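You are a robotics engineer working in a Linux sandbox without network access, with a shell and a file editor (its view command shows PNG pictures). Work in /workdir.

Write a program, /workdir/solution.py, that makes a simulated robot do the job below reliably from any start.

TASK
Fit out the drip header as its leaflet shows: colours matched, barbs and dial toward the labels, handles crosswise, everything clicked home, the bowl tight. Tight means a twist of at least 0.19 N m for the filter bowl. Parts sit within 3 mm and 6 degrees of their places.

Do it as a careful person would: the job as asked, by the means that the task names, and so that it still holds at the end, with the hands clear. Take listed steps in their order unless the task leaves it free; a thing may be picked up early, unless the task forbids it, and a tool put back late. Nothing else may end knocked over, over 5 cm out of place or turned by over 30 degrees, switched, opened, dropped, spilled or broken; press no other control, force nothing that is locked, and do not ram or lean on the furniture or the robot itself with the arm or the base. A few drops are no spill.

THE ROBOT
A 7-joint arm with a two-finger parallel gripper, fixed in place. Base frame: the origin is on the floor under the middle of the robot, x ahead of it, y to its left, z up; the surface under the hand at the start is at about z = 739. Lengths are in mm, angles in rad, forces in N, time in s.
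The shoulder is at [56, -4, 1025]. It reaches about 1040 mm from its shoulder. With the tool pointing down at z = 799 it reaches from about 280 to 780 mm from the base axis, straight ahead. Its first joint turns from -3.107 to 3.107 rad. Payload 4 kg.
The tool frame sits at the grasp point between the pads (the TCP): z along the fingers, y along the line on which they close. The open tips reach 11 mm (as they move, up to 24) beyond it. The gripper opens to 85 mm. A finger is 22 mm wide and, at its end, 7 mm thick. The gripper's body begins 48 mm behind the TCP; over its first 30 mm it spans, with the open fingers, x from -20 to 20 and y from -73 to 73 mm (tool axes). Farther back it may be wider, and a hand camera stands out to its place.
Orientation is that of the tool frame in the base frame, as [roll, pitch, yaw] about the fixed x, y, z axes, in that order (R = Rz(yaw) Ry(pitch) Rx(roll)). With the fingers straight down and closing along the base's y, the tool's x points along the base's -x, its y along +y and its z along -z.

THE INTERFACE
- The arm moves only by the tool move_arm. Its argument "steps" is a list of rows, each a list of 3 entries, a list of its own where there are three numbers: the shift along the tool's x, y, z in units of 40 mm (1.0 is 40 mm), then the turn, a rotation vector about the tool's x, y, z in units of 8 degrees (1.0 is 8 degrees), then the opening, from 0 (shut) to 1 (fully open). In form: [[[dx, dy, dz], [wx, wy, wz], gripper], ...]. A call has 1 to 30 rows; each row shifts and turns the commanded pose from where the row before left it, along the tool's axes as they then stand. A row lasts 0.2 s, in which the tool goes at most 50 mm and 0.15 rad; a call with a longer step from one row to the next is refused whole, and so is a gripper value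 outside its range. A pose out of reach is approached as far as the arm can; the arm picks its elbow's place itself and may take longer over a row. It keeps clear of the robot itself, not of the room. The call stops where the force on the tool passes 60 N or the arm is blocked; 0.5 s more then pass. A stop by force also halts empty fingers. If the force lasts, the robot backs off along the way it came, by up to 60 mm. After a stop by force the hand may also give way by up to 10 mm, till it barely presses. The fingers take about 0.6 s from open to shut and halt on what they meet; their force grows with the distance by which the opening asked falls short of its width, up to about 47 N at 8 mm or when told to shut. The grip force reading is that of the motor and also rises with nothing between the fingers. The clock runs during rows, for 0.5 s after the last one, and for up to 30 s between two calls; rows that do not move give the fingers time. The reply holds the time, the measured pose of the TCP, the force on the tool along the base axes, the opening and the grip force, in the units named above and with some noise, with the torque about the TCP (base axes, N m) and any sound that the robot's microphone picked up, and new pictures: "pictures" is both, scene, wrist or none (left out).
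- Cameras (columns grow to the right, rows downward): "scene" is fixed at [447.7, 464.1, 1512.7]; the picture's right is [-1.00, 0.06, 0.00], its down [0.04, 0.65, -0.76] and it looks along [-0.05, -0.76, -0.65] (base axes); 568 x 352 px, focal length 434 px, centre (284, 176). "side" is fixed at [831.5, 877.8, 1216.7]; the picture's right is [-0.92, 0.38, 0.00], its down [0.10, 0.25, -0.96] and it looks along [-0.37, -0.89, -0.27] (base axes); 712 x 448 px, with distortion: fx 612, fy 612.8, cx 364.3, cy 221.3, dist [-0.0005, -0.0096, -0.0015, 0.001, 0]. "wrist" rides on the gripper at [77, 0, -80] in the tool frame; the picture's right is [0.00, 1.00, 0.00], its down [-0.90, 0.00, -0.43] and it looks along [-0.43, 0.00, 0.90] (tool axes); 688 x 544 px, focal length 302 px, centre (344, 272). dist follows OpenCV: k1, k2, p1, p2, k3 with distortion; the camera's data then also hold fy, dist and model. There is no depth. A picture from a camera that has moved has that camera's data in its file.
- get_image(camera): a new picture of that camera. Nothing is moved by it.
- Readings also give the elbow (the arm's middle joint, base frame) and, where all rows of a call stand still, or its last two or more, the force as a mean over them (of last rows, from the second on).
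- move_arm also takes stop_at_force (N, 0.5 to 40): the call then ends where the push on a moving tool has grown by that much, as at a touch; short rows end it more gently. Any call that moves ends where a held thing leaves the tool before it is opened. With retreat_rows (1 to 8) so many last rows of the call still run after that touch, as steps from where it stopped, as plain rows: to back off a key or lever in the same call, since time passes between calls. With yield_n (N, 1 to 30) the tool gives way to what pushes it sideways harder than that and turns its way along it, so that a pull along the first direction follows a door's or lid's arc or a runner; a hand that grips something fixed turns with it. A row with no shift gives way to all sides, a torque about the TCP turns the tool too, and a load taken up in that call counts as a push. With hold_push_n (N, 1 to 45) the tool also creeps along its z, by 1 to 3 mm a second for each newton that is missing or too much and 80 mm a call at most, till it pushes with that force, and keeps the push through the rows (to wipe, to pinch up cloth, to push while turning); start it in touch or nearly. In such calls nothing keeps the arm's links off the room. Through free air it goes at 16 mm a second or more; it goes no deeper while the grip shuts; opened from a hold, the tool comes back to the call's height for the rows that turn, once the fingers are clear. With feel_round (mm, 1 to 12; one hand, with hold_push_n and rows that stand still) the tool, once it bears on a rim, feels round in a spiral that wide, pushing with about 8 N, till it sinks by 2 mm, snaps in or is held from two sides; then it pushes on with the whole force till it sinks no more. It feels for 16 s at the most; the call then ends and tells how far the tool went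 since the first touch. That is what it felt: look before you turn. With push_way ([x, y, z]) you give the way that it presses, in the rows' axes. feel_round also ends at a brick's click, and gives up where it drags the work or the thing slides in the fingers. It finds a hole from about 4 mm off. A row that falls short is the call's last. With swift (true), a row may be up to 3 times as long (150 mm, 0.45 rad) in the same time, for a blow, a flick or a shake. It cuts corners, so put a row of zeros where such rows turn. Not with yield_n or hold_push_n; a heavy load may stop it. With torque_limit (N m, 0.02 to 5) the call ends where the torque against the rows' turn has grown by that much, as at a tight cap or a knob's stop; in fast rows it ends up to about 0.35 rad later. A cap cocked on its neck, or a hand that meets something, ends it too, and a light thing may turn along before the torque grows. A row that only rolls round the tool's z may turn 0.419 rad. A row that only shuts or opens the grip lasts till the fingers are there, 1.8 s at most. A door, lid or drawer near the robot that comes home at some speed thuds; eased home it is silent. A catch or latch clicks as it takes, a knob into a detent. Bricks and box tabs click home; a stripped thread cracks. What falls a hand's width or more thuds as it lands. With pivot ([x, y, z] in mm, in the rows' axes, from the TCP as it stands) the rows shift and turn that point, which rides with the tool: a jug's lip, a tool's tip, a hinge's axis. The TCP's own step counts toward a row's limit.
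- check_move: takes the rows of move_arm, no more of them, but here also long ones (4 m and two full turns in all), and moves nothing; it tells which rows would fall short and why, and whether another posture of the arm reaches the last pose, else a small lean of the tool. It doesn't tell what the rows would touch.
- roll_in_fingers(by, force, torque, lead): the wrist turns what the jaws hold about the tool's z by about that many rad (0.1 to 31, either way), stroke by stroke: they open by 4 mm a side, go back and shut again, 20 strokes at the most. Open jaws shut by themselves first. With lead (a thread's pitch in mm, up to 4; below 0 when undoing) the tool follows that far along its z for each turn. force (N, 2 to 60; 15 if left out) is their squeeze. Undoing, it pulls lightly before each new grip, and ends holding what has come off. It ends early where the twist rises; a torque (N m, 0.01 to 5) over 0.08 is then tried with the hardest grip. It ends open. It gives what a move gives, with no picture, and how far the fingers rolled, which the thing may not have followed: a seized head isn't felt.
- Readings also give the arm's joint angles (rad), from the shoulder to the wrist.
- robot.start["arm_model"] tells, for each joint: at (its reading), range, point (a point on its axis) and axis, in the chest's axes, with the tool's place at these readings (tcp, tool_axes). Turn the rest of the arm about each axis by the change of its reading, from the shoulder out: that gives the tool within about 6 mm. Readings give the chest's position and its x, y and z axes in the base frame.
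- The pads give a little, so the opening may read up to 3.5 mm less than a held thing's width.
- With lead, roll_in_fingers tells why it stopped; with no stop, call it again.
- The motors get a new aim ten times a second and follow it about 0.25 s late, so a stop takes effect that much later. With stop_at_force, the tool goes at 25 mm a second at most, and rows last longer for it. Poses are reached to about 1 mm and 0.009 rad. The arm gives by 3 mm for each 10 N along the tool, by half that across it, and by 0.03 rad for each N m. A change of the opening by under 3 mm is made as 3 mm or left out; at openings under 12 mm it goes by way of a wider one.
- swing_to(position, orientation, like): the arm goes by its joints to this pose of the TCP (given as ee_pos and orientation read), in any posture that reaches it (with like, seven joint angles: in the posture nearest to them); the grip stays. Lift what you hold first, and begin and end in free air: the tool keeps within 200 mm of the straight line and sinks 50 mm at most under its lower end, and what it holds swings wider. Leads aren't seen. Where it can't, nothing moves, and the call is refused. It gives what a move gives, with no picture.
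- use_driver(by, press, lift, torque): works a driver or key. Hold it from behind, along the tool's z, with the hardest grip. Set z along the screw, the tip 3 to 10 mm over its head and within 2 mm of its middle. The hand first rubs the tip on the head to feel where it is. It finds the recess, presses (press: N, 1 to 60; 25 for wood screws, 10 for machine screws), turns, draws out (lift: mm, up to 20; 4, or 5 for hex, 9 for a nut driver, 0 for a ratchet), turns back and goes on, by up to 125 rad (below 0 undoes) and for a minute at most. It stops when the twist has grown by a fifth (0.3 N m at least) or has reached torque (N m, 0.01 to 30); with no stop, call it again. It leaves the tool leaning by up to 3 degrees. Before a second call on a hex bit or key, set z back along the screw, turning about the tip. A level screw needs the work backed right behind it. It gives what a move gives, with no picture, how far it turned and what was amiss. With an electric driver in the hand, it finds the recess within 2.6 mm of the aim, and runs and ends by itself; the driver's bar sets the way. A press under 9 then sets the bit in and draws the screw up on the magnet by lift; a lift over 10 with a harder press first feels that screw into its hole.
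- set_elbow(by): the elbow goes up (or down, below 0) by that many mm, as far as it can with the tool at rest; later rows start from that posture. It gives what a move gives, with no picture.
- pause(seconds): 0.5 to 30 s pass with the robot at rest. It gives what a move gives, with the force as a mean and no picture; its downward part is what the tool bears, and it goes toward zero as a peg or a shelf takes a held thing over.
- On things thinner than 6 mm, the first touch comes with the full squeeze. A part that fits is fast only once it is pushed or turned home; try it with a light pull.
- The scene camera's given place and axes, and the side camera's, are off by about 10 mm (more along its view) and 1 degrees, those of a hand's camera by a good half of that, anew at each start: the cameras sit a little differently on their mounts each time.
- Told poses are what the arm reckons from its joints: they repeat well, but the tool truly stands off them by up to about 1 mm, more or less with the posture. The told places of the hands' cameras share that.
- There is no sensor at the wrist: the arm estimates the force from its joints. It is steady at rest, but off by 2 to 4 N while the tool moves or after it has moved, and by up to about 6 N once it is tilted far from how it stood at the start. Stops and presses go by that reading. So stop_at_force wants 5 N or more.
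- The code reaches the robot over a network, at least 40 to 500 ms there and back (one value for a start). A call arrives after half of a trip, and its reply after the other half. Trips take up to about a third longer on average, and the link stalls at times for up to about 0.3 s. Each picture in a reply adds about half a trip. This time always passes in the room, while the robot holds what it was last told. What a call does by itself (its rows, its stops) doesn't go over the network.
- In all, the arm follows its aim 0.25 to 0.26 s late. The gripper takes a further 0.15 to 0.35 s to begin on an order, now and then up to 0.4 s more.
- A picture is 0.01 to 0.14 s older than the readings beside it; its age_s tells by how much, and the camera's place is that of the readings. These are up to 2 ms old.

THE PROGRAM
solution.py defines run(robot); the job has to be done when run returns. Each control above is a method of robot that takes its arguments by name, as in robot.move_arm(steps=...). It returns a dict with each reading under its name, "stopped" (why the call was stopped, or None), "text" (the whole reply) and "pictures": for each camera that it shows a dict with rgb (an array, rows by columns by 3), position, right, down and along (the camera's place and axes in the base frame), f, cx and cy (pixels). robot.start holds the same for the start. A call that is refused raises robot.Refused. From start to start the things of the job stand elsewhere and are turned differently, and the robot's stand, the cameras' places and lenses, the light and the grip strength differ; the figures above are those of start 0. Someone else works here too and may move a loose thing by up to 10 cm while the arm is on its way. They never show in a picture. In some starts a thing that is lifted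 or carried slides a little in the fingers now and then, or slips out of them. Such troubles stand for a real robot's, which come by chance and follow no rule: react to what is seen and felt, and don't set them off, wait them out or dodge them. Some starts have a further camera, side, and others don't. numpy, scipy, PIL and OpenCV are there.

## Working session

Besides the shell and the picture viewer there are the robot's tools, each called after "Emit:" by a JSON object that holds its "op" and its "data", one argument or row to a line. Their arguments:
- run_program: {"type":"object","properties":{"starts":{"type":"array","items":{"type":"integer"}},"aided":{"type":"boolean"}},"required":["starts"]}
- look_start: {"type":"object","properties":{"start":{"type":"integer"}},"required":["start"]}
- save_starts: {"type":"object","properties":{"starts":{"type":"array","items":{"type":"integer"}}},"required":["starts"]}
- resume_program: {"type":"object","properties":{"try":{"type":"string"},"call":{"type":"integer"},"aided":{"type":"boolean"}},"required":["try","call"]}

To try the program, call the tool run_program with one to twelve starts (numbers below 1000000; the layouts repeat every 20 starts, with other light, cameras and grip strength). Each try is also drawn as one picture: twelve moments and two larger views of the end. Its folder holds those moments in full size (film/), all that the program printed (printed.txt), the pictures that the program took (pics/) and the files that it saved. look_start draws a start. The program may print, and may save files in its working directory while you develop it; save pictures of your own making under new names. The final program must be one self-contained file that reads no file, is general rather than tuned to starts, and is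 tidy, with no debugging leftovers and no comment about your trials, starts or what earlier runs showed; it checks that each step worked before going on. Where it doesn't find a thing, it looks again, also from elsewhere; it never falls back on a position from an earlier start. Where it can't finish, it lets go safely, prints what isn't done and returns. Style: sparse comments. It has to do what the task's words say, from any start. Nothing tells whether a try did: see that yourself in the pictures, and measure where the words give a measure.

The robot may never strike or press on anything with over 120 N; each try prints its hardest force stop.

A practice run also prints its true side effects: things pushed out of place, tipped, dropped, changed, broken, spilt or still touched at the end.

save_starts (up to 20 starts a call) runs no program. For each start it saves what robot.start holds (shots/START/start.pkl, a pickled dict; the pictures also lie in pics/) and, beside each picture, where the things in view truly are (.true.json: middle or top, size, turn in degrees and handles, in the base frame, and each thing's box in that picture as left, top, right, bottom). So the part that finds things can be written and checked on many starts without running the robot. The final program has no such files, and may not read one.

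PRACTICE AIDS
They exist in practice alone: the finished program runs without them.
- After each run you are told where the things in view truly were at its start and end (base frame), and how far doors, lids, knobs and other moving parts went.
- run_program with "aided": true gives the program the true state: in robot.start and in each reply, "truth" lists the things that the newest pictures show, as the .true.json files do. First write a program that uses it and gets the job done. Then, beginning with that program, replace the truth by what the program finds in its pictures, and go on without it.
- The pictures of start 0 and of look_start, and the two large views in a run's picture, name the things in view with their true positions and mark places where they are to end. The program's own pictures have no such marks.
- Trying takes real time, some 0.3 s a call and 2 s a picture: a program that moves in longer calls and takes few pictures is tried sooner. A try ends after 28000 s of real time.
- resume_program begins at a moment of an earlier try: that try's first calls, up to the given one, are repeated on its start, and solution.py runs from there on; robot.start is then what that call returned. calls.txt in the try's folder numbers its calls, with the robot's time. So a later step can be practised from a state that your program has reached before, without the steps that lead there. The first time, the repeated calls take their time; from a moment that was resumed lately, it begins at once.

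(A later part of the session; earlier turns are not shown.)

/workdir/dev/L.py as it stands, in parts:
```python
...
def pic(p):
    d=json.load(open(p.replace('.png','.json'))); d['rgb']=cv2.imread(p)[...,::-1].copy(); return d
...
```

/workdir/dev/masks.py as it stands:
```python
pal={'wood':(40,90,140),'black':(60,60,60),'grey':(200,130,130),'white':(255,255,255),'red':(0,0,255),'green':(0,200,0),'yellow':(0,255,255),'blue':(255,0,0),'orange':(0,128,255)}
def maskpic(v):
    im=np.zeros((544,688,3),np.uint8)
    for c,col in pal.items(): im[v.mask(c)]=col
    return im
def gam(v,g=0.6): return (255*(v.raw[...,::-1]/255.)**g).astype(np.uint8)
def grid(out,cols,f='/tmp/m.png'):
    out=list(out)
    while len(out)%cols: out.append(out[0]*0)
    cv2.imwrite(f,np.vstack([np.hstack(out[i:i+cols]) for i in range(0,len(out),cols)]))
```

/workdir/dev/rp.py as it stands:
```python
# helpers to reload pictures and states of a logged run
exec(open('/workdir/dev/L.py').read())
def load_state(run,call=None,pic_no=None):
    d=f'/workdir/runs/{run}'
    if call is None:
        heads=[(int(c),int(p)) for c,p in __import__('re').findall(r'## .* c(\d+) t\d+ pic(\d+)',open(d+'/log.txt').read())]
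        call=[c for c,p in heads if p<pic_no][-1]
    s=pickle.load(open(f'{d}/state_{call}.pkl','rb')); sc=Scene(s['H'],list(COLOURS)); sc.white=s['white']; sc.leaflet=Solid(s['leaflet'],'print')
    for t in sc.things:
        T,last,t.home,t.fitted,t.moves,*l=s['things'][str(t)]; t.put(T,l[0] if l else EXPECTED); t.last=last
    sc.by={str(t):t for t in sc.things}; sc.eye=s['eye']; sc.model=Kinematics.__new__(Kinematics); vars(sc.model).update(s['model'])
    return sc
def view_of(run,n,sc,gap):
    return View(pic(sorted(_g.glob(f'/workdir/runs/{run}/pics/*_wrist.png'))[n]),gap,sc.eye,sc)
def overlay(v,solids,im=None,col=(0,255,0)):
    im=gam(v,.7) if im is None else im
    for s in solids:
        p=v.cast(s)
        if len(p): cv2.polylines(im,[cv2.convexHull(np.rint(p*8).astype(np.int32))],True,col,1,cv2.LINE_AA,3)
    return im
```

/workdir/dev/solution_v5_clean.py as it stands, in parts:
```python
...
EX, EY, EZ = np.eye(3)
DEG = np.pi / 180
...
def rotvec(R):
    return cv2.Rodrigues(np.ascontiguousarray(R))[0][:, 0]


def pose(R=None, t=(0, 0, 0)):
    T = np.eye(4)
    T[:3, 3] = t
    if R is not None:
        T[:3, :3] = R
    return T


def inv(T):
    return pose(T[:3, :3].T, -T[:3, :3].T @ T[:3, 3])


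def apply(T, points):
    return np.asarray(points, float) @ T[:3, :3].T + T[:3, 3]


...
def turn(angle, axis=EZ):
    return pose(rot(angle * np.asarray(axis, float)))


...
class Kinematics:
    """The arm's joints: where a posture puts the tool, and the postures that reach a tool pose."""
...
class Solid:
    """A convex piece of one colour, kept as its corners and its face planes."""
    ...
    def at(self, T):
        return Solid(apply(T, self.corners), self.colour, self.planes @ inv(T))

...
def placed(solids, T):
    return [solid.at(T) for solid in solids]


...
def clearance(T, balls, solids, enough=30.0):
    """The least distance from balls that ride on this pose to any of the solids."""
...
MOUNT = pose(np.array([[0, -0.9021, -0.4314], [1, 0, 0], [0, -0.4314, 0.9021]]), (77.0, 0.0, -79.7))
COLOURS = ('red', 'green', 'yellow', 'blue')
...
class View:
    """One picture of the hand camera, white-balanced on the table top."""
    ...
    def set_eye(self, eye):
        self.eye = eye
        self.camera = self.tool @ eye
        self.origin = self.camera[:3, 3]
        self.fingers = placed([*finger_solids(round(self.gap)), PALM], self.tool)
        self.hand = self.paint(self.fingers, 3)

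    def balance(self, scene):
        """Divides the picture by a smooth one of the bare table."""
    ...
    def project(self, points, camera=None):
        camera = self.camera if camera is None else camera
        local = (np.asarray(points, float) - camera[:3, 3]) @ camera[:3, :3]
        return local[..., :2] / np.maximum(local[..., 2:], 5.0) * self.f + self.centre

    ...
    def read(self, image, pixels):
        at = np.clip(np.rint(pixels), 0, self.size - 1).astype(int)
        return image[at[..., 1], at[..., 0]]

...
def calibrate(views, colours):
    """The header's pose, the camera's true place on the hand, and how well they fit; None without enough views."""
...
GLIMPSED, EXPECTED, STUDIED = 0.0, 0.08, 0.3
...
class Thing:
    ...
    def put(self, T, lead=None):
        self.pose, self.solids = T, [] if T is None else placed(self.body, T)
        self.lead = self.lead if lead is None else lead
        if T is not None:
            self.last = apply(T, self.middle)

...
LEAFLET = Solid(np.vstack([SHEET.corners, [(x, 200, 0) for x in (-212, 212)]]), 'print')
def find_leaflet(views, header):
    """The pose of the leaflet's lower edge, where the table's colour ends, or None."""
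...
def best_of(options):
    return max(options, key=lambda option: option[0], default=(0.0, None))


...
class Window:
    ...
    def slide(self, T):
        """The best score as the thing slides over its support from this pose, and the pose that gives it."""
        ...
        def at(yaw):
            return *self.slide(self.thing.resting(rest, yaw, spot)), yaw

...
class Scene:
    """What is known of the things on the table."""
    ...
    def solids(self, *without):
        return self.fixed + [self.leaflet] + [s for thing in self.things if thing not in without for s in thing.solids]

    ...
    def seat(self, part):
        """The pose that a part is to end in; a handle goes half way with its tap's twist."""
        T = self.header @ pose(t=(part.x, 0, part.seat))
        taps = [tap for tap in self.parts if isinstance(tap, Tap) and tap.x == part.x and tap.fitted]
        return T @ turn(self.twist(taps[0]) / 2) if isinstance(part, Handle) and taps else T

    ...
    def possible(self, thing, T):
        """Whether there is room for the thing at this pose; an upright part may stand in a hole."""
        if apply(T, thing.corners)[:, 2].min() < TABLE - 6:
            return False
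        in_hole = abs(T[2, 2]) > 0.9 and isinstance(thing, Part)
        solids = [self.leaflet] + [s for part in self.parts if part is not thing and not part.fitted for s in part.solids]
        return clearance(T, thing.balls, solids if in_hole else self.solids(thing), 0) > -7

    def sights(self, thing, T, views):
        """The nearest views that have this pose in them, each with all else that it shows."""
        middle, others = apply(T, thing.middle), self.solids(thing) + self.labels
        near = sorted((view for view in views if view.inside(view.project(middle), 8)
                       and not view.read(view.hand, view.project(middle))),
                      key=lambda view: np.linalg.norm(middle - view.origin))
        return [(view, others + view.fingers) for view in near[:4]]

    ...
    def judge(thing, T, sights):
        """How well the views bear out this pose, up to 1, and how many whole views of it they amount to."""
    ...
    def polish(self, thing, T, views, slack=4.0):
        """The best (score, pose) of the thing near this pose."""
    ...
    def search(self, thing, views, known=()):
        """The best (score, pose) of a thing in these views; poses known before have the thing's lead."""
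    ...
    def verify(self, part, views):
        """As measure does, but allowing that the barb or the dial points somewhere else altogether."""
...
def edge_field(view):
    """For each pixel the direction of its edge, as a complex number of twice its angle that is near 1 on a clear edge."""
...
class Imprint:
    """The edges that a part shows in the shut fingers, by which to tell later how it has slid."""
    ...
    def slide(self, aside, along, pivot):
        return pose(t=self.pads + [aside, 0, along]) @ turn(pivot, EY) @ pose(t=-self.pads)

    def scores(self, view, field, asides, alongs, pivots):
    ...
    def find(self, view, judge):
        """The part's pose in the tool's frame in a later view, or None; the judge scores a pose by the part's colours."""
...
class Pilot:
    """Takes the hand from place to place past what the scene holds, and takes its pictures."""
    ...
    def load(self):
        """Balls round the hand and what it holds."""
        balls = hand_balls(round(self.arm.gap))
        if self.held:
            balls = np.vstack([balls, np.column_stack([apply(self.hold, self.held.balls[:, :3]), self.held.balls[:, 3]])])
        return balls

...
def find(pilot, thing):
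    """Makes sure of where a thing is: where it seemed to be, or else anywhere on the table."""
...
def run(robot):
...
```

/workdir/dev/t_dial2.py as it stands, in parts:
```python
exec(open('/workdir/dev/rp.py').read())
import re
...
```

View /tmp/m.png

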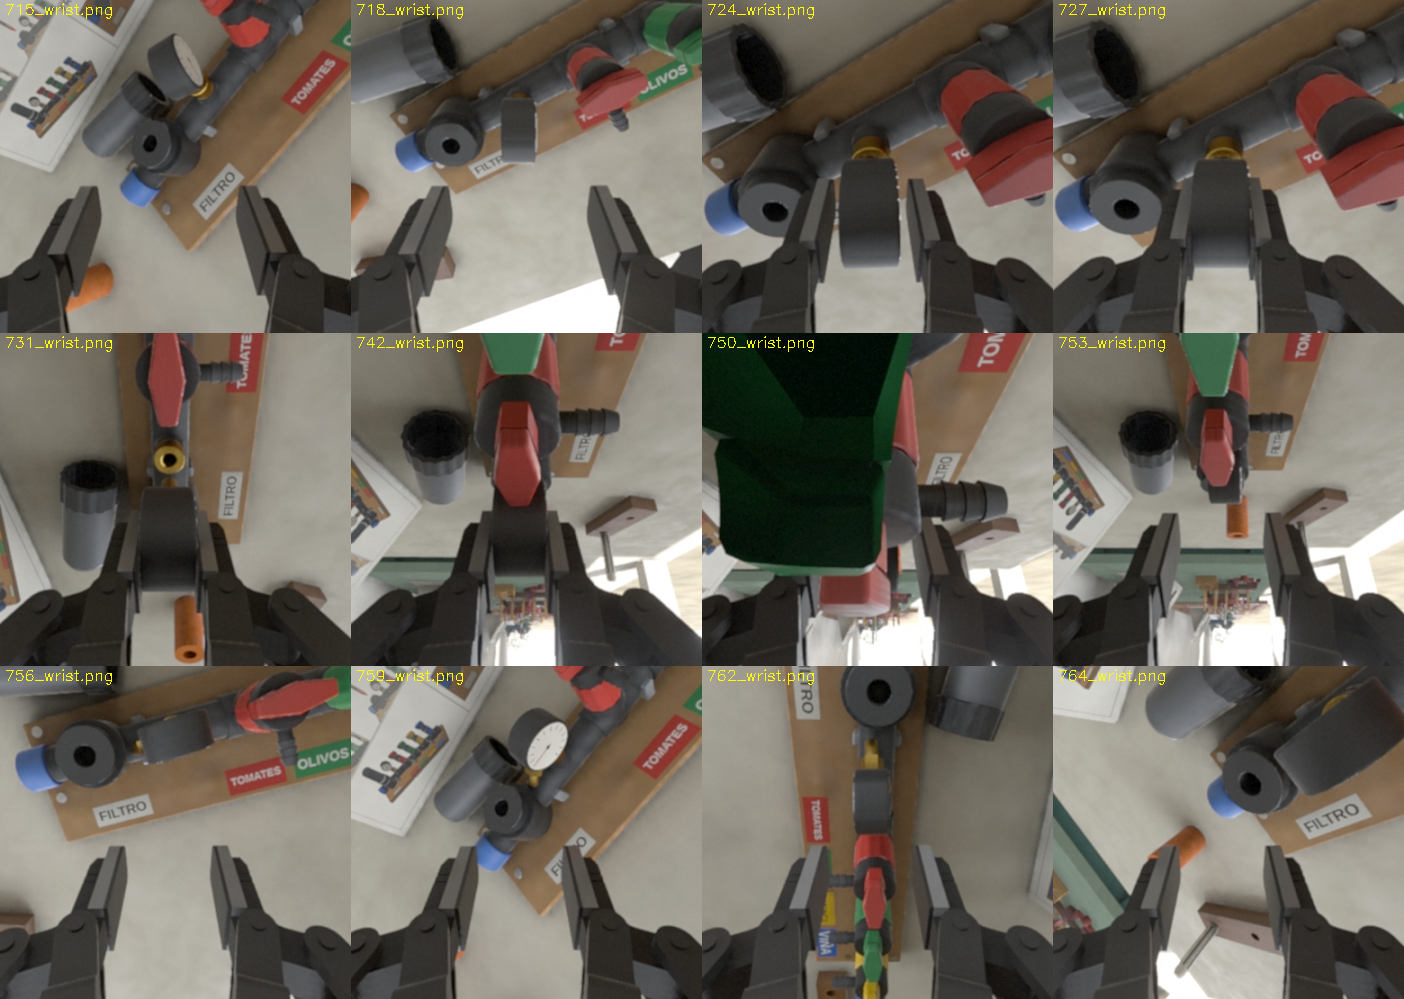

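```bash
cd /workdir && cat dev/L.py; cat dev/h_log.py; cat dev/h_run.py; cat dev/h_resume.py; ls runs/023_start74/pics | grep wrist.png | head -16 | tr '\n' ' '; cat runs/023_start74/pics/731_wrist.json | head -c 900
```

```text
import glob as _g, json, pickle, sys, time, os
exec(''.join(open(f).read() for f in sorted(_g.glob('/workdir/src/*.py'))))
np.set_printoptions(precision=2, suppress=True, linewidth=190)
def pic(p):
    d=json.load(open(p.replace('.png','.json'))); d['rgb']=cv2.imread(p)[...,::-1].copy(); return d
exec(open('/workdir/dev/masks.py').read())
import pickle, os, time, re, traceback
np.set_printoptions(precision=1, suppress=True, linewidth=220)
NAMES={'cartridge':'flow cartridge','tap':'line tap','handle':'tap handle','gauge':'pressure gauge','spine':'filter spine','disc pack':'filter disc pack','bowl':'filter bowl'}
class D: log=None; t=0; n=0; pic=0; truth={}; P=None; quiet=False
def tname(p): return (p.colour+' ' if p.colour in COLOURS else '')+NAMES.get(p.name,p.name)
def log(*a):
    if D.log: print(*[f'{x:.1f}' if isinstance(x,(float,np.floating)) else x for x in a],file=D.log,flush=True)
def hv(v): return np.asarray(v,float)@D.P.scene.header[:3,:3]
def vs_truth(p,T=None):
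    T=p.pose if T is None else T; t=D.truth.get(tname(p))
    if not t or T is None: return ''
    c=apply(T,(p.corners.max(0)+p.corners.min(0))/2); hy=heading(D.P.scene.header[:3,0])/DEG
    return f"[err {hv(c-t['centre'])} true {apply(inv(D.P.scene.header),t['centre'])} yaw {wrap(t['yaw']-hy,360):.0f} tilt {t['tilt']}]"
def rel(T):
    F=inv(D.P.scene.header)@T; return f'{F[:3,3]} rv{rotvec(F[:3,:3])/DEG}'
class Spy:
    def __init__(s,r): s.r=r; s.start=r.start; s.Refused=r.Refused
    def __getattr__(s,name):
        def call(**k):
            try: x=getattr(s.r,name)(**k)
            except s.Refused as e: D.n+=1; log('    REFUSED',name,str(e)[:30],*([D.P.arm.joints.round(2).tolist(),np.round(k['like'],2).tolist()] if name=='swing_to' else [])); raise
            D.n+=1; D.t=x.get('time',D.t)
            if name=='get_image': D.pic+=1; D.truth={t['name']:t for t in x.get('truth',[])}
            extra=' | '.join(l for l in x.get('text','').split('\n') if l and not re.match(r'(time|ee_pos|orientation|wrist_force|ft_torque|finger_gap|grasp_force|joint|elbow|chest|mean force|picture)',l))
            opts={a:b for a,b in k.items() if a in('stop_at_force','hold_push_n','feel_round','torque','torque_limit')}
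            if name!='get_image' and (x.get('stopped') or 'heard' in extra or 'hold_push_n' in k or name=='roll_in_fingers'):
                T=pose(Rotation.from_euler('xyz',x['orientation']).as_matrix(),x['ee_pos']); P=D.P
                log(f'    c{D.n} t{D.t:.0f}',*opts.items(),'foot' if P.held else 'tcp',apply(inv(P.scene.header),(T@P.hold if P.held else T)[:3,3]) if P.scene else '','F',np.array(x['wrist_force']).round(),'gap',x['finger_gap'],extra[:200])
            return x
        return call
def wrapm(cls,name,after=None,before=None):
    old=getattr(cls,name)
    def new(self,*a,**k):
        b=before(self,*a) if before else None
        x=old(self,*a,**k)
        if after: after(self,x,b,*a)
        return x
    setattr(cls,name,new)
def state():
    sc=D.P.scene
    return dict(model=D.P.model,H=sc.header,eye=D.P.eye,white=sc.white,leaflet=sc.leaflet.corners,opening=D.P.arm.opening,
                things={str(t):(t.pose,t.last,getattr(t,'home',0),getattr(t,'fitted',0),getattr(t,'moves',0),t.lead) for t in sc.things})
def b_adv(self,p):
    log(f'## {p} c{D.n} t{D.t:.0f} pic{D.pic} cpu{time.process_time():.0f}')
    if not D.quiet: s=state(); s['model']=vars(s['model']); pickle.dump(s,open(f'state_{D.n}.pkl','wb'))
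wrapm(Job,'advance',lambda self,x,b,p:log('  ->',p,'home',p.home,'fitted',p.fitted) if p.home else None,b_adv)
_plan_for=plan_for
def plan_for(pilot,p):
    t=time.process_time(); pl=_plan_for(pilot,p)
    log('  plan',p,'none' if not pl else f'{"F" if pl.final else "s"}{pl.cost:.1f} {tilt_of(p.pose@pl.grasp.approach)/DEG:.0f}/{tilt_of(pl.place.goal@pl.grasp.tool)/DEG:.0f} w{pl.grasp.width} tcp{pl.grasp.tool[:3,3]} open{pl.place.opening}',f'up{p.pose[2,2]:.2f} cpu{time.process_time()-t:.1f}')
    return pl
def a_follow(self,x,b,p,T,view,afresh):
    sc=self.scene
    log('  hover' if afresh else '  down',f'pic{D.pic}','LOST' if p.pose is None else f'moved {hv(p.last-apply(b,p.middle))} apart {p.apart(b,p.pose):.1f} score {sc.judge(p,p.pose,sc.sights(p,p.pose,[view]))[0]:.2f}',vs_truth(p),'REPLAN' if x is None else '')
wrapm(Hand,'follow',a_follow,lambda self,p,*a:p.pose)
def a_pick(self,x,b,p,g): log(f'  picked gap {self.arm.gap} edges {len(self.imprint.points)}' if x else '  not picked')
wrapm(Hand,'pick',a_pick)
def a_imp(self,x,b,view,judge):
    p=D.P.held
    if x is None: return log(f'  hold pic{D.pic} UNSEEN',vs_truth(p,view.tool@self.hold))
    log(f'  hold pic{D.pic}','' if x is self.hold else f'SLID {apply(x,p.middle)-apply(self.hold,p.middle)} {rotvec(x[:3,:3]@self.hold[:3,:3].T)/DEG}',vs_truth(p,view.tool@x))
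wrapm(Imprint,'find',a_imp)
wrapm(Hand,'sweep',before=lambda self,p,T,st:log('  SWEEP',p,hv(st),'tilt',tilt_of(T)/DEG))
_study=study
def study(pilot,t):
    a,c,T0=D.pic,time.process_time(),t.pose; _study(pilot,t)
    log(f'  STUDY {t} pic{a+1}-{D.pic} t{D.t:.0f} cpu{time.process_time()-c:.0f}',getattr(D,'st',''),'LOST' if t.pose is None else f'{rel(t.pose)} up{t.pose[2,2]:.2f} apart {t.apart(T0,t.pose):.0f}',vs_truth(t,T0 if t.pose is None else None)); D.st=''
wrapm(Scene,'study',lambda self,x,b,p,v,r:setattr(D,'st',f'{r[0]:.2f}>{x[0]:.2f}'))
wrapm(Hand,'is_in',lambda self,x,b,g,d:log('  in' if x else '  NOT in','foot',self.foot()))
wrapm(Hand,'press',lambda self,x,b,p,e:log('  pressed foot',x,'click',self.arm.clicked))
wrapm(Hand,'let_go',before=lambda self,T,o:log('  let go',self.foot()-(T[2,3]-TABLE)))
wrapm(Hand,'square',before=lambda self,p,g,a:log('  SQUARE',a/DEG))
def a_measure(self,x,b,p,views): log(f'  measure pic{D.pic} {x[0]:.2f}',rel(x[1]),vs_truth(p,x[1]))
wrapm(Scene,'verify',a_measure)
def a_update(self,x,b,view,*w):
    for t,(T,l) in zip(self.things,b):
        if t.pose is not T or t.lead!=l: log(f'  update pic{D.pic}',t,'DOUBT' if t.pose is T else 'found' if T is None else f'apart {t.apart(T,t.pose):.0f} up {T[2,2]:.1f}>{t.pose[2,2]:.1f}',vs_truth(t))
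wrapm(Scene,'update',a_update,lambda self,*a:[(t.pose,t.lead) for t in self.things])
def b_recover(self): log('  TROUBLE',re.sub(r'\s+',' ',traceback.format_exc().strip().split('\n')[-1]),'@',[f.name for f in traceback.extract_tb(__import__('sys').exc_info()[2])][1:])
wrapm(Job,'recover',before=b_recover)
wrapm(Pilot,'__init__',before=lambda self,r:setattr(D,'P',self))
wrapm(Job,'do',before=lambda self:log(f'surveyed t{D.t:.0f} missing',[str(t) for t in self.scene.things if t.pose is None]))
_run=run
def run(robot):
    D.log=open('log.txt','a')
    _run(Spy(robot))
    log(f'END t{D.t:.0f} cpu{time.process_time():.0f} calls{D.n} pics{D.pic}',[str(p) for p in D.P.scene.parts if not p.fitted])
def resumed(robot,run,call):
    s=pickle.load(open(f'/workdir/runs/{run}/state_{call}.pkl','rb'))
    Kinematics.__init__=lambda self,start:vars(self).update(s['model'])
    D.log=open('log.txt','a'); P=Pilot(Spy(robot)); sc=Scene(s['H'],list(COLOURS)); sc.white=s['white']; sc.leaflet=Solid(s['leaflet'],'print')
    for t in sc.things:
        T,last,t.home,t.fitted,t.moves,l=s['things'][str(t)]; t.put(T,l); t.last=last
    sc.by={str(t):t for t in sc.things}; P.scene,P.eye,P.watching=sc,s['eye'],True; P.arm.opening=s['opening']
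    return P
000_wrist.png 004_wrist.png 009_wrist.png 012_wrist.png 015_wrist.png 017_wrist.png 020_wrist.png 022_wrist.png 025_wrist.png 027_wrist.png 030_wrist.png 033_wrist.png 038_wrist.png 046_wrist.png 055_wrist.png 061_wrist.png {"position": [471.4, -322.8, 985.9], "right": [-0.7035, 0.7106, -0.004], "down": [0.6399, 0.6359, 0.4316], "along": [0.3092, 0.301, -0.9021], "f": 301.6, "cx": 344.0, "cy": 272.0, "age_s": 0.102}
```

Emit:
{"op": "save_starts", "data": {
  "starts": [74,79,81,82]
}}

```text
shots/74: start.pkl, pics/000_scene.true.json, pics/000_wrist.true.json, pics/000_side.true.json
shots/79: start.pkl, pics/000_scene.true.json, pics/000_wrist.true.json, pics/000_side.true.json
shots/81: start.pkl, pics/000_scene.true.json, pics/000_wrist.true.json, pics/000_side.true.json
shots/82: start.pkl, pics/000_scene.true.json, pics/000_wrist.true.json, pics/000_side.true.json
```

```bash
cd /workdir && cat > dev/rb.py <<'E'
# rebuild the scene of a clean run from its survey pictures: sc=scene_of('023_start74'); V(sc,731,gap)
exec(open('/workdir/dev/rp.py').read())
def numbers(run): return [int(os.path.basename(f).split('_')[0]) for f in sorted(_g.glob(f'/workdir/runs/{run}/pics/*_wrist.png'),key=lambda f:int(os.path.basename(f).split('_')[0]))]
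def P(run,n): return pic(f'/workdir/runs/{run}/pics/{n:03d}_wrist.png')
def scene_of(run):
    f=f'/tmp/rb_{run}.pkl'
    if not os.path.exists(f):
        views=[View(P(run,n),85,MOUNT) for n in numbers(run)[1:10]]
        H,eye,_=calibrate(views,list(COLOURS)); sc=Scene(H,list(COLOURS)); sc.white=np.median([v.white for v in views],0)
        for v in views: v.set_eye(eye); v.balance(sc)
        if (l:=find_leaflet(views,H)) is not None: sc.leaflet=LEAFLET.at(l)
        for t in sc.things:
            s,T=sc.search(t,views); t.put(T if s>t.least else None,EXPECTED)
        pickle.dump((H,eye,sc.white,sc.leaflet.corners,{str(t):t.pose for t in sc.things}),open(f,'wb'))
    H,eye,white,leaf,poses=pickle.load(open(f,'rb')); sc=Scene(H,list(COLOURS)); sc.white=white; sc.leaflet=Solid(leaf,'print'); sc.eye=eye; sc.run=run
    for t in sc.things: t.put(poses[str(t)],EXPECTED)
    sc.by={str(t):t for t in sc.things}
    s=int(run.split('start')[1]); s=s if os.path.exists(f'/workdir/shots/{s}') else s%20
    sc.start=pickle.load(open(f'/workdir/shots/{s}/start.pkl','rb')); sc.model=Kinematics(sc.start)
    return sc
def fit_upto(sc,name):
    for p in sc.parts:
        if str(p)==name: break
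        p.put(sc.seat(p)); p.home=p.fitted=True
def V(sc,n,gap): return View(P(sc.run,n),gap,sc.eye,sc)
def rel(sc,T):
    F=inv(sc.header)@T; return f'{F[:3,3].round(1)} rv{(rotvec(F[:3,:3])/DEG).round(1)} z{F[:3,2].round(2)}'
def pilot_of(sc):
    class R: start=sc.start
    p=Pilot(R); p.scene,p.eye=sc,sc.eye; return p
def sheet(ims,cols=3,out='/tmp/m.png'):
    ims=list(ims)
    while len(ims)%cols: ims.append(ims[0]*0)
    cv2.imwrite(out,np.vstack([np.hstack(ims[k:k+cols]) for k in range(0,len(ims),cols)]))
E
cat > /tmp/a.py <<'E'
exec(open('/workdir/dev/rb.py').read())
sc=scene_of('023_start74'); fit_upto(sc,'gauge'); g=sc.by['gauge']
for n in [n for n in numbers(sc.run) if 670<n<765]:
    print(n,rel(sc,V(sc,n,30).tool))
E
OMP_NUM_THREADS=1 python3 /tmp/a.py
```

```text
671 [323.3  -0.3 210.7] rv[179.9   0.2   0.4] z[ 0. -0. -1.]
673 [276.4 -43.7 174.3] rv[-160.6  -66.4  -17.7] z[ 0.15  0.16 -0.98]
678 [ -28.5 -203.4   59.4] rv[-93.7 -87.6 -55.3] z[ 0.06  0.87 -0.49]
682 [ -23.9 -137.7   22.3] rv[-94.4 -87.  -55.8] z[ 0.08  0.87 -0.48]
685 [ -24.7 -138.6   22.3] rv[-95.3 -86.7 -55.5] z[ 0.08  0.87 -0.49]
695 [ 53.    0.3 167.6] rv[ 44.7 137.8  21.4] z[ 0.6   0.08 -0.79]
706 [ 52.   -3.2 121.3] rv[ 44.4 136.8  21.8] z[ 0.62  0.08 -0.78]
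709 [  6.4 -10.1 177.3] rv[ 44.4 136.8  21.8] z[ 0.62  0.08 -0.78]
711 [ 82.4 -61.5 173.7] rv[-103.2 -133.9  -11.3] z[-0.06  0.22 -0.97]
715 [ 15.7 -98.7 171.5] rv[-129.4  -39.5  -30.6] z[ 0.17  0.73 -0.67]
718 [ 68.1  -0.8 195.5] rv[155.3  90.7   0.2] z[ 0. -0. -1.]
724 [ 67.3  -0.7 117.5] rv[156.4  88.6   0.1] z[ 0. -0. -1.]
727 [ 66.8   0.2 118. ] rv[-154.9  -91.1    0.1] z[-0.  0. -1.]
731 [ 68.   -0.3 167.4] rv[-179.8    0.4    0. ] z[-0.  0. -1.]
742 [ 98.6  -0.3 146.5] rv[-172.9   -0.    48.1] z[-0.52  0.01 -0.86]
750 [ 85.9  -2.  108. ] rv[-172.6    0.3   49.1] z[-0.53  0.01 -0.85]
753 [126.3  -1.8 169.2] rv[-172.6    0.4   49.1] z[-0.53  0.01 -0.85]
756 [ 48.5 -61.  173.9] rv[-136.  -104.   -14.9] z[ 0.05  0.22 -0.98]
759 [ 15.5 -98.8 171.9] rv[-129.5  -39.6  -30.1] z[ 0.17  0.72 -0.67]
762 [ 66.6  -3.2 179.4] rv[   1.9 -179.7    0.2] z[-0.01 -0.   -1.  ]
764 [ 14.9 -26.5 143.9] rv[-136.5  -58.    23.6] z[-0.46  0.34 -0.82]
```

```bash
cd /workdir && cat > /tmp/a.py <<'E'
exec(open('/workdir/dev/rb.py').read())
sc=scene_of('023_start74'); fit_upto(sc,'gauge'); g=sc.by['gauge']
v0,v1,v2=V(sc,727,21),V(sc,731,21),V(sc,742,21)
g.put(sc.seat(g)@turn(60*DEG)@pose(t=(0,0,1))); 
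for a in (60,-60,120,-120):
    s,T=sc.polish(g,sc.seat(g)@turn(a*DEG),[V(sc,718,85),V(sc,724,40)]); print(a,round(s,2),rel(sc,T))
s,T=best_of(sc.polish(g,sc.seat(g)@turn(a*DEG),[V(sc,718,85),V(sc,724,40)]) for a in (60,-60,120,-120))
hold=inv(v0.tool)@T; im=Imprint(v0,g,hold,22); print(len(im.points))
ims=[]
for v in (v0,v1,v2):
    g.put(v.tool@hold); sights=[(v,sc.solids(g)+sc.labels+v.fingers)]
    J=lambda h:sc.judge(g,v.tool@h,sights)[0]
    h=im.find(v,J); f=edge_field(v)
    print('still',im.scores(v,f,[0],[0],[0]).item(),J(hold),'found',None if h is None else (apply(h,g.middle)-apply(hold,g.middle),rotvec(h[:3,:3]@hold[:3,:3].T)/DEG,J(h)))
    o=overlay(v,placed(g.body,v.tool@hold))
    if h is not None: overlay(v,placed(g.body,v.tool@h),o,(0,0,255))
    for p in v.project(im.points,v.eye): cv2.circle(o,tuple(np.rint(p).astype(int)),0,(255,0,255),-1)
    ims.append(cv2.resize(o[240:460,260:420],None,fx=3,fy=3,interpolation=cv2.INTER_CUBIC))
sheet(ims)
E
OMP_NUM_THREADS=1 python3 /tmp/a.py
```

```text
60 0.84 [67.8  0.2 59.2] rv[ 0.   0.  60.9] z[ 0. -0.  1.]
-60 0.44 [67.9  0.  56.2] rv[  0.  -0. -58.] z[-0. -0.  1.]
120 0.23 [67.   0.2 56.1] rv[  0.    0.  120.6] z[0. 0. 1.]
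-120 0.87 [67.7  0.2 59.2] rv[  -0.     0.  -119.2] z[ 0. -0.  1.]
294
still 0.9982964396476746 0.8079699122904281 found (array([0., 0., 0.]), array([0., 0., 0.]), np.float64(0.8079699122904281))
still 0.32158249616622925 0.21256862154869502 found (array([-22.76,   0.  ,  22.52]), array([-0.  , 31.51,  0.  ]), np.float64(0.41221800695943916))
still 0.32193508744239807 0.30039976502375043 found (array([-18.76,   0.  ,  28.52]), array([-0.  , 31.51,  0.  ]), np.float64(0.7387198534111235))
```

View /tmp/m.png

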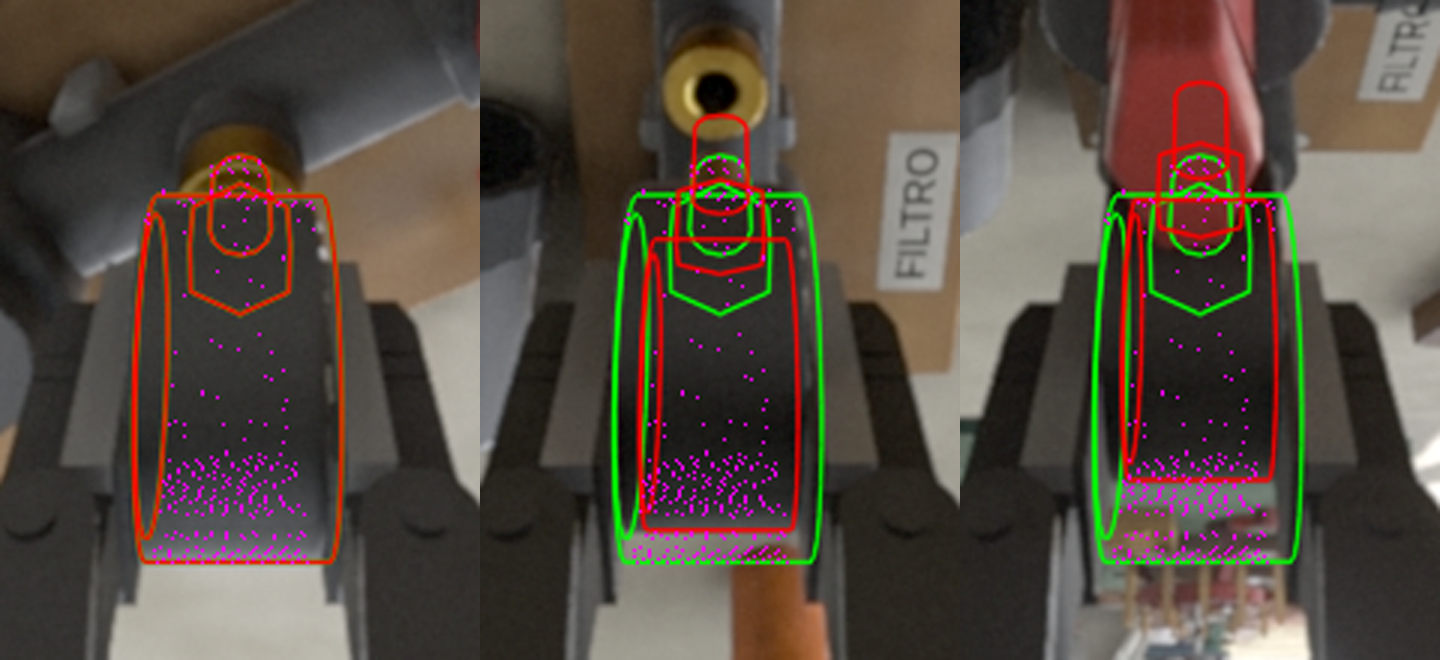

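```bash
cd /workdir && for r in 012 013 021 022; do for d in runs/${r}_start*; do awk -v d=${d#runs/} '/^## /{p=$2" "$3} /SLID|UNSEEN/{print d, p, $0}' $d/log.txt; done; done | sed 's/  */ /g; s/true \[[^]]*\]//' | cut -c1-170
```

```text
012_start12 green handle hold pic125 score 0.50 SLID [-2.7 0. 2.3] [-0. -1.4 0. ] [err [-0.9 1.3 -2.4]  yaw -119 tilt 1]
012_start12 gauge c618 hold pic149 score 0.52 SLID [-0.1 0. 2.5] [ 0. -2.9 -0. ] [err [-1.7 0.6 1.7]  yaw -174 tilt 67]
012_start2 gauge c706 hold pic178 score 0.30 SLID [-0.5 0. -3. ] [0. 0. 0.] [err [18.3 -0.1 9.4]  yaw 0 tilt 27]
012_start2 gauge c706 hold pic179 score 0.34 SLID [-3.2 0. -0.9] [-0. 1.4 -0. ] [err [15.8 0.4 7.5]  yaw 0 tilt 28]
012_start2 gauge c706 hold pic180 score 0.29 SLID [-0.9 0. -3.8] [-0. 5.7 -0. ] [err [20.4 1.2 8.5]  yaw 2 tilt 20]
012_start2 gauge c706 hold pic181 score 0.29 SLID [-1.9 0. -3.4] [-0. 2.9 -0. ] [err [18.7 1.2 8.5]  yaw 2 tilt 20]
012_start2 gauge c706 hold pic182 score 0.28 SLID [-6. 0. -1.] [0. 0. 0.] [err [-0.7 0.1 14.7]  yaw 0 tilt 86]
012_start3 red handle hold pic50 score 0.38 SLID [ 0.1 0. -1.9] [ 0. 1.4 -0. ] [err [ 0.8 -1. -0.7]  yaw -179 tilt 0]
012_start4 yellow cartridge hold pic38 score 0.42 SLID [-0.6 0. 2.1] [-0. -4.3 -0. ] [err [-0.6 0.2 -1.4]  yaw -122 tilt 88]
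012_start4 yellow cartridge hold pic46 score 0.73 SLID [0.5 0. 0.5] [0. 0. 0.] [err [-0.3 -0.5 0.8]  yaw 65 tilt 179]
012_start4 gauge c707 hold pic170 score 0.31 SLID [ 2.5 0. 13. ] [-0. -2.9 -0. ] [err [-2.1 -0.3 2.6]  yaw 0 tilt 1]
012_start4 gauge c753 hold pic183 score 0.44 SLID [-1.4 0. 0.1] [0. 1.4 0. ] [err [ 0.7 -0.1 0.4]  yaw -45 tilt 5]
012_start4 gauge c753 hold pic184 score 0.33 SLID [-1.9 0. -3. ] [0. 7.2 0. ] [err [ 1.6 -1.5 1.5]  yaw -46 tilt 15]
012_start4 gauge c753 hold pic185 score 0.31 SLID [-2.3 0. -2.4] [0. 8.6 0. ] [err [ 2. -1.3 0.9]  yaw -45 tilt 14]
012_start4 gauge c836 hold pic198 score 0.31 SLID [-0.5 0. 6. ] [ 0. 2.9 -0. ] [err [-0.3 -0.3 -1.4]  yaw 0 tilt 1]
013_start55 yellow tap hold pic89 SLID [-3. 0. 2.] [0. 0. 0.] [err [ 0.8 0.1 -0.7]  yaw 91 tilt 3]
013_start55 blue handle hold pic135 SLID [ 0. 0. -2.] [0. 0. 0.] [err [ 0.7 1.4 -0.8]  yaw 180 tilt 0]
013_start56 gauge c610 hold pic132 SLID [-1. 0. 0.] [0. 0. 0.] [err [-1.5 -1.3 1.1]  yaw -76 tilt 4]
021_start58 gauge c632 hold pic123 UNSEEN [err [ 1.8 -0.3 -0.5]  yaw -0 tilt 0]
021_start64 disc pack hold pic169 SLID [-1. 0. 0.] [0. 0. 0.] [err [-0.6 0.3 -0.3]  yaw -63 tilt 0]
022_start67 red tap hold pic112 SLID [ 0.3 0. -1.2] [-0. 2.9 -0. ] [err [0.1 0. 0.5]  yaw 134 tilt 5]
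022_start68 blue tap hold pic68 SLID [-0.9 0. 0. ] [-0. 2.9 0. ] [err [-0.9 0.7 0.2]  yaw -61 tilt 5]
022_start68 green tap hold pic79 SLID [4. 0. 0.] [0. 0. 0.] [err [ 0. -1.2 -0.9]  yaw 56 tilt 89]
022_start70 red tap hold pic43 SLID [-0.8 0. -0.1] [ 0. -8.6 0. ] [err [ 1.1 0.8 -1.3]  yaw -2 tilt 8]
022_start70 red tap hold pic44 SLID [0.2 0. 0.9] [ 0. -8.6 0. ] [err [ 1.1 0.4 -2.2]  yaw -5 tilt 2]
022_start70 red tap hold pic45 SLID [0.2 0. 0.9] [ 0. -8.6 0. ] [err [ 1. 0.5 -2.8]  yaw -5 tilt 2]
022_start70 red tap hold pic46 SLID [ 1.2 0. -1.1] [ 0. -8.6 0. ] [err [ 0. -1.8 -0.6]  yaw -95 tilt 1]
```

```bash
cd /workdir && cat > /tmp/a.py <<'E'
exec(open('/workdir/dev/rb.py').read())
sc=scene_of('023_start74'); fit_upto(sc,'gauge'); g=sc.by['gauge']
v0,v1,v2=V(sc,727,21),V(sc,731,21),V(sc,742,21)
s,T=best_of(sc.polish(g,sc.seat(g)@turn(a*DEG),[V(sc,718,85),V(sc,724,40)]) for a in (60,))
hold=inv(v0.tool)@T; im=Imprint(v0,g,hold,22); print(len(im.points), apply(hold,g.middle))
for v in (v1,v2):
    g.put(v.tool@hold); sights=[(v,sc.solids(g)+sc.labels+v.fingers)]
    J=lambda h:sc.judge(g,v.tool@h,sights)[0]
    t=time.time()
    print('rows aside -16..16, cols along 0..28')
    for x in range(-16,17,4): print(x,np.array([J(im.slide(x,z,0)@hold) for z in range(-4,29,4)]))
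    print(time.time()-t)
E
OMP_NUM_THREADS=1 python3 /tmp/a.py
```

```text
294 [ 0.46  0.88 11.3 ]
rows aside -16..16, cols along 0..28
-16 [-0.16 -0.05  0.04  0.17  0.3   0.53  0.47  0.22  0.23]
-12 [-0.12  0.    0.1   0.23  0.4   0.46  0.19  0.12  0.14]
-8 [-0.02  0.09  0.22  0.31  0.39  0.19  0.23  0.1  -0.14]
-4 [ 0.03  0.16  0.28  0.53  0.24  0.19  0.07 -0.18 -0.23]
0 [ 0.11  0.21  0.46  0.32  0.18  0.06 -0.2  -0.3  -0.29]
4 [ 0.16  0.41  0.31  0.14  0.04 -0.27 -0.34 -0.32 -0.3 ]
8 [ 0.29  0.35  0.09 -0.08 -0.32 -0.4  -0.37 -0.36 -0.37]
12 [ 0.3  -0.02 -0.18 -0.41 -0.45 -0.4  -0.39 -0.41 -0.42]
16 [-0.04 -0.22 -0.43 -0.46 -0.44 -0.43 -0.43 -0.43 -0.43]
1.2598726749420166
rows aside -16..16, cols along 0..28
-16 [-0.15 -0.09  0.04  0.22  0.28  0.33  0.38  0.6   0.56]
-12 [-0.11 -0.02  0.19  0.28  0.36  0.42  0.56  0.58  0.45]
-8 [-0.04  0.18  0.33  0.46  0.45  0.57  0.67  0.5   0.39]
-4 [0.11 0.29 0.44 0.41 0.49 0.77 0.55 0.41 0.38]
0 [0.22 0.3  0.36 0.5  0.82 0.57 0.39 0.39 0.37]
4 [0.31 0.36 0.51 0.79 0.55 0.42 0.4  0.38 0.35]
8 [0.39 0.43 0.7  0.56 0.39 0.36 0.36 0.37 0.3 ]
12 [0.34 0.57 0.56 0.41 0.34 0.31 0.31 0.3  0.26]
16 [0.47 0.48 0.42 0.38 0.33 0.3  0.27 0.22 0.17]
1.4105033874511719
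```

```bash
cd /workdir && cat > /tmp/a.py <<'E'
exec(open('/workdir/dev/rb.py').read())
sc=scene_of('023_start74'); fit_upto(sc,'gauge'); g=sc.by['gauge']
true=sc.header@pose(t=(58.5,0,85))@turn(33*DEG,EY)@pose(t=(0,0,-35))
ns=[n for n in numbers(sc.run) if 750<=n<830]
vs={n:V(sc,n,40 if n<765 else 85) for n in ns}
s,T=sc.polish(g,true,[vs[756],vs[759],vs[762]],8); s,T=sc.polish(g,T,[vs[756],vs[759],vs[762]],8); print('true?',s,rel(sc,T),sc.possible(g,T),clearance(T,g.balls,sc.solids(g),0),apply(T,(0,0,35)))
g.put(sc.seat(g)); s0,T0=sc.verify(g,[vs[n] for n in (750,753,756,759)]); print('verify',s0,rel(sc,T0))
ims=[]
for n in ns:
    v=vs[n]; print(n,rel(sc,v.tool)[:24],'true %.2f'%sc.judge(g,T,sc.sights(g,T,[v]))[0],'seat %.2f'%sc.judge(g,T0,sc.sights(g,T0,[v]))[0])
    o=overlay(v,placed(g.body,T)); c=np.clip(v.project(apply(T,g.middle)),110,[578,434]).astype(int); o=o[c[1]-110:c[1]+110,c[0]-110:c[0]+110].copy(); cv2.putText(o,str(n),(3,14),0,.5,(0,0,255)); ims.append(o)
sheet(ims,7)
E
OMP_NUM_THREADS=1 python3 /tmp/a.py
```

```text
true? 0.710959426186007 [36.8 -4.4 56.6] rv[-1.4 40.9  0.2] z[0.65 0.02 0.76] True -1.1200997983854677 [ 529.88 -260.66  821.79]
verify 0.868813907982825 [67.6 -2.8 44.4] rv[ 0.  -0.   1.4] z[-0. -0.  1.]
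750 [ 85.9  -2.  108. ] rv[- true 0.52 seat 0.38
753 [126.3  -1.8 169.2] rv[- true 0.32 seat 0.24
756 [ 48.5 -61.  173.9] rv[- true 0.47 seat 0.00
759 [ 15.5 -98.8 171.9] rv[- true 0.93 seat 0.95
762 [ 66.6  -3.2 179.4] rv[  true 0.68 seat 0.00
764 [ 14.9 -26.5 143.9] rv[- true 0.68 seat 0.74
768 [-35.6 -11.7 157.7] rv[  true 0.32 seat 0.18
771 [ 40.1  12.8 159.7] rv[- true 0.78 seat 0.83
773 [-161.1   61.5  287.9] r true 0.36 seat 0.42
775 [112.8 -55.2 181.3] rv[- true 0.82 seat 0.76
778 [146.5 -69.8 174.6] rv[- true 0.81 seat 0.75
780 [-49.  -49.6 157.8] rv[  true 0.42 seat 0.57
782 [ 26.   27.7 159.7] rv[1 true 0.51 seat 0.49
784 [ 66.5  -4.  179.2] rv[1 true 0.16 seat 0.00
788 [  -1.4 -110.9  166.8] r true 0.93 seat 0.89
791 [115.  -29.1 231.1] rv[- true 0.53 seat 0.68
793 [ 16.6 -31.6 228.6] rv[  true 0.69 seat 0.54
795 [ 41.8  -5.9 201.7] rv[- true 0.05 seat 0.00
798 [  -1.8 -109.9  166.6] r true 0.94 seat 0.90
801 [120.5  -1.7 230.2] rv[- true 0.77 seat 0.82
803 [ 16.8 -31.5 228.3] rv[  true 0.72 seat 0.56
805 [ 89.9  -3.5 202.6] rv[1 true 0.19 seat 0.00
809 [  -2.4 -110.3  165.8] r true 0.94 seat 0.89
812 [120.7  -2.3 229.7] rv[- true 0.77 seat 0.80
814 [ 17.2 -32.3 227.7] rv[  true 0.70 seat 0.57
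816 [ 67.   -1.6 187.1] rv[1 true 0.86 seat 0.90
822 [ 67.   -2.7 113.4] rv[1 true 0.69 seat 0.74
824 [ 67.1  -2.6 113.5] rv[1 true 0.46 seat 0.44
828 [ 67.6   0.9 176. ] rv[1 true -0.53 seat -0.54
```

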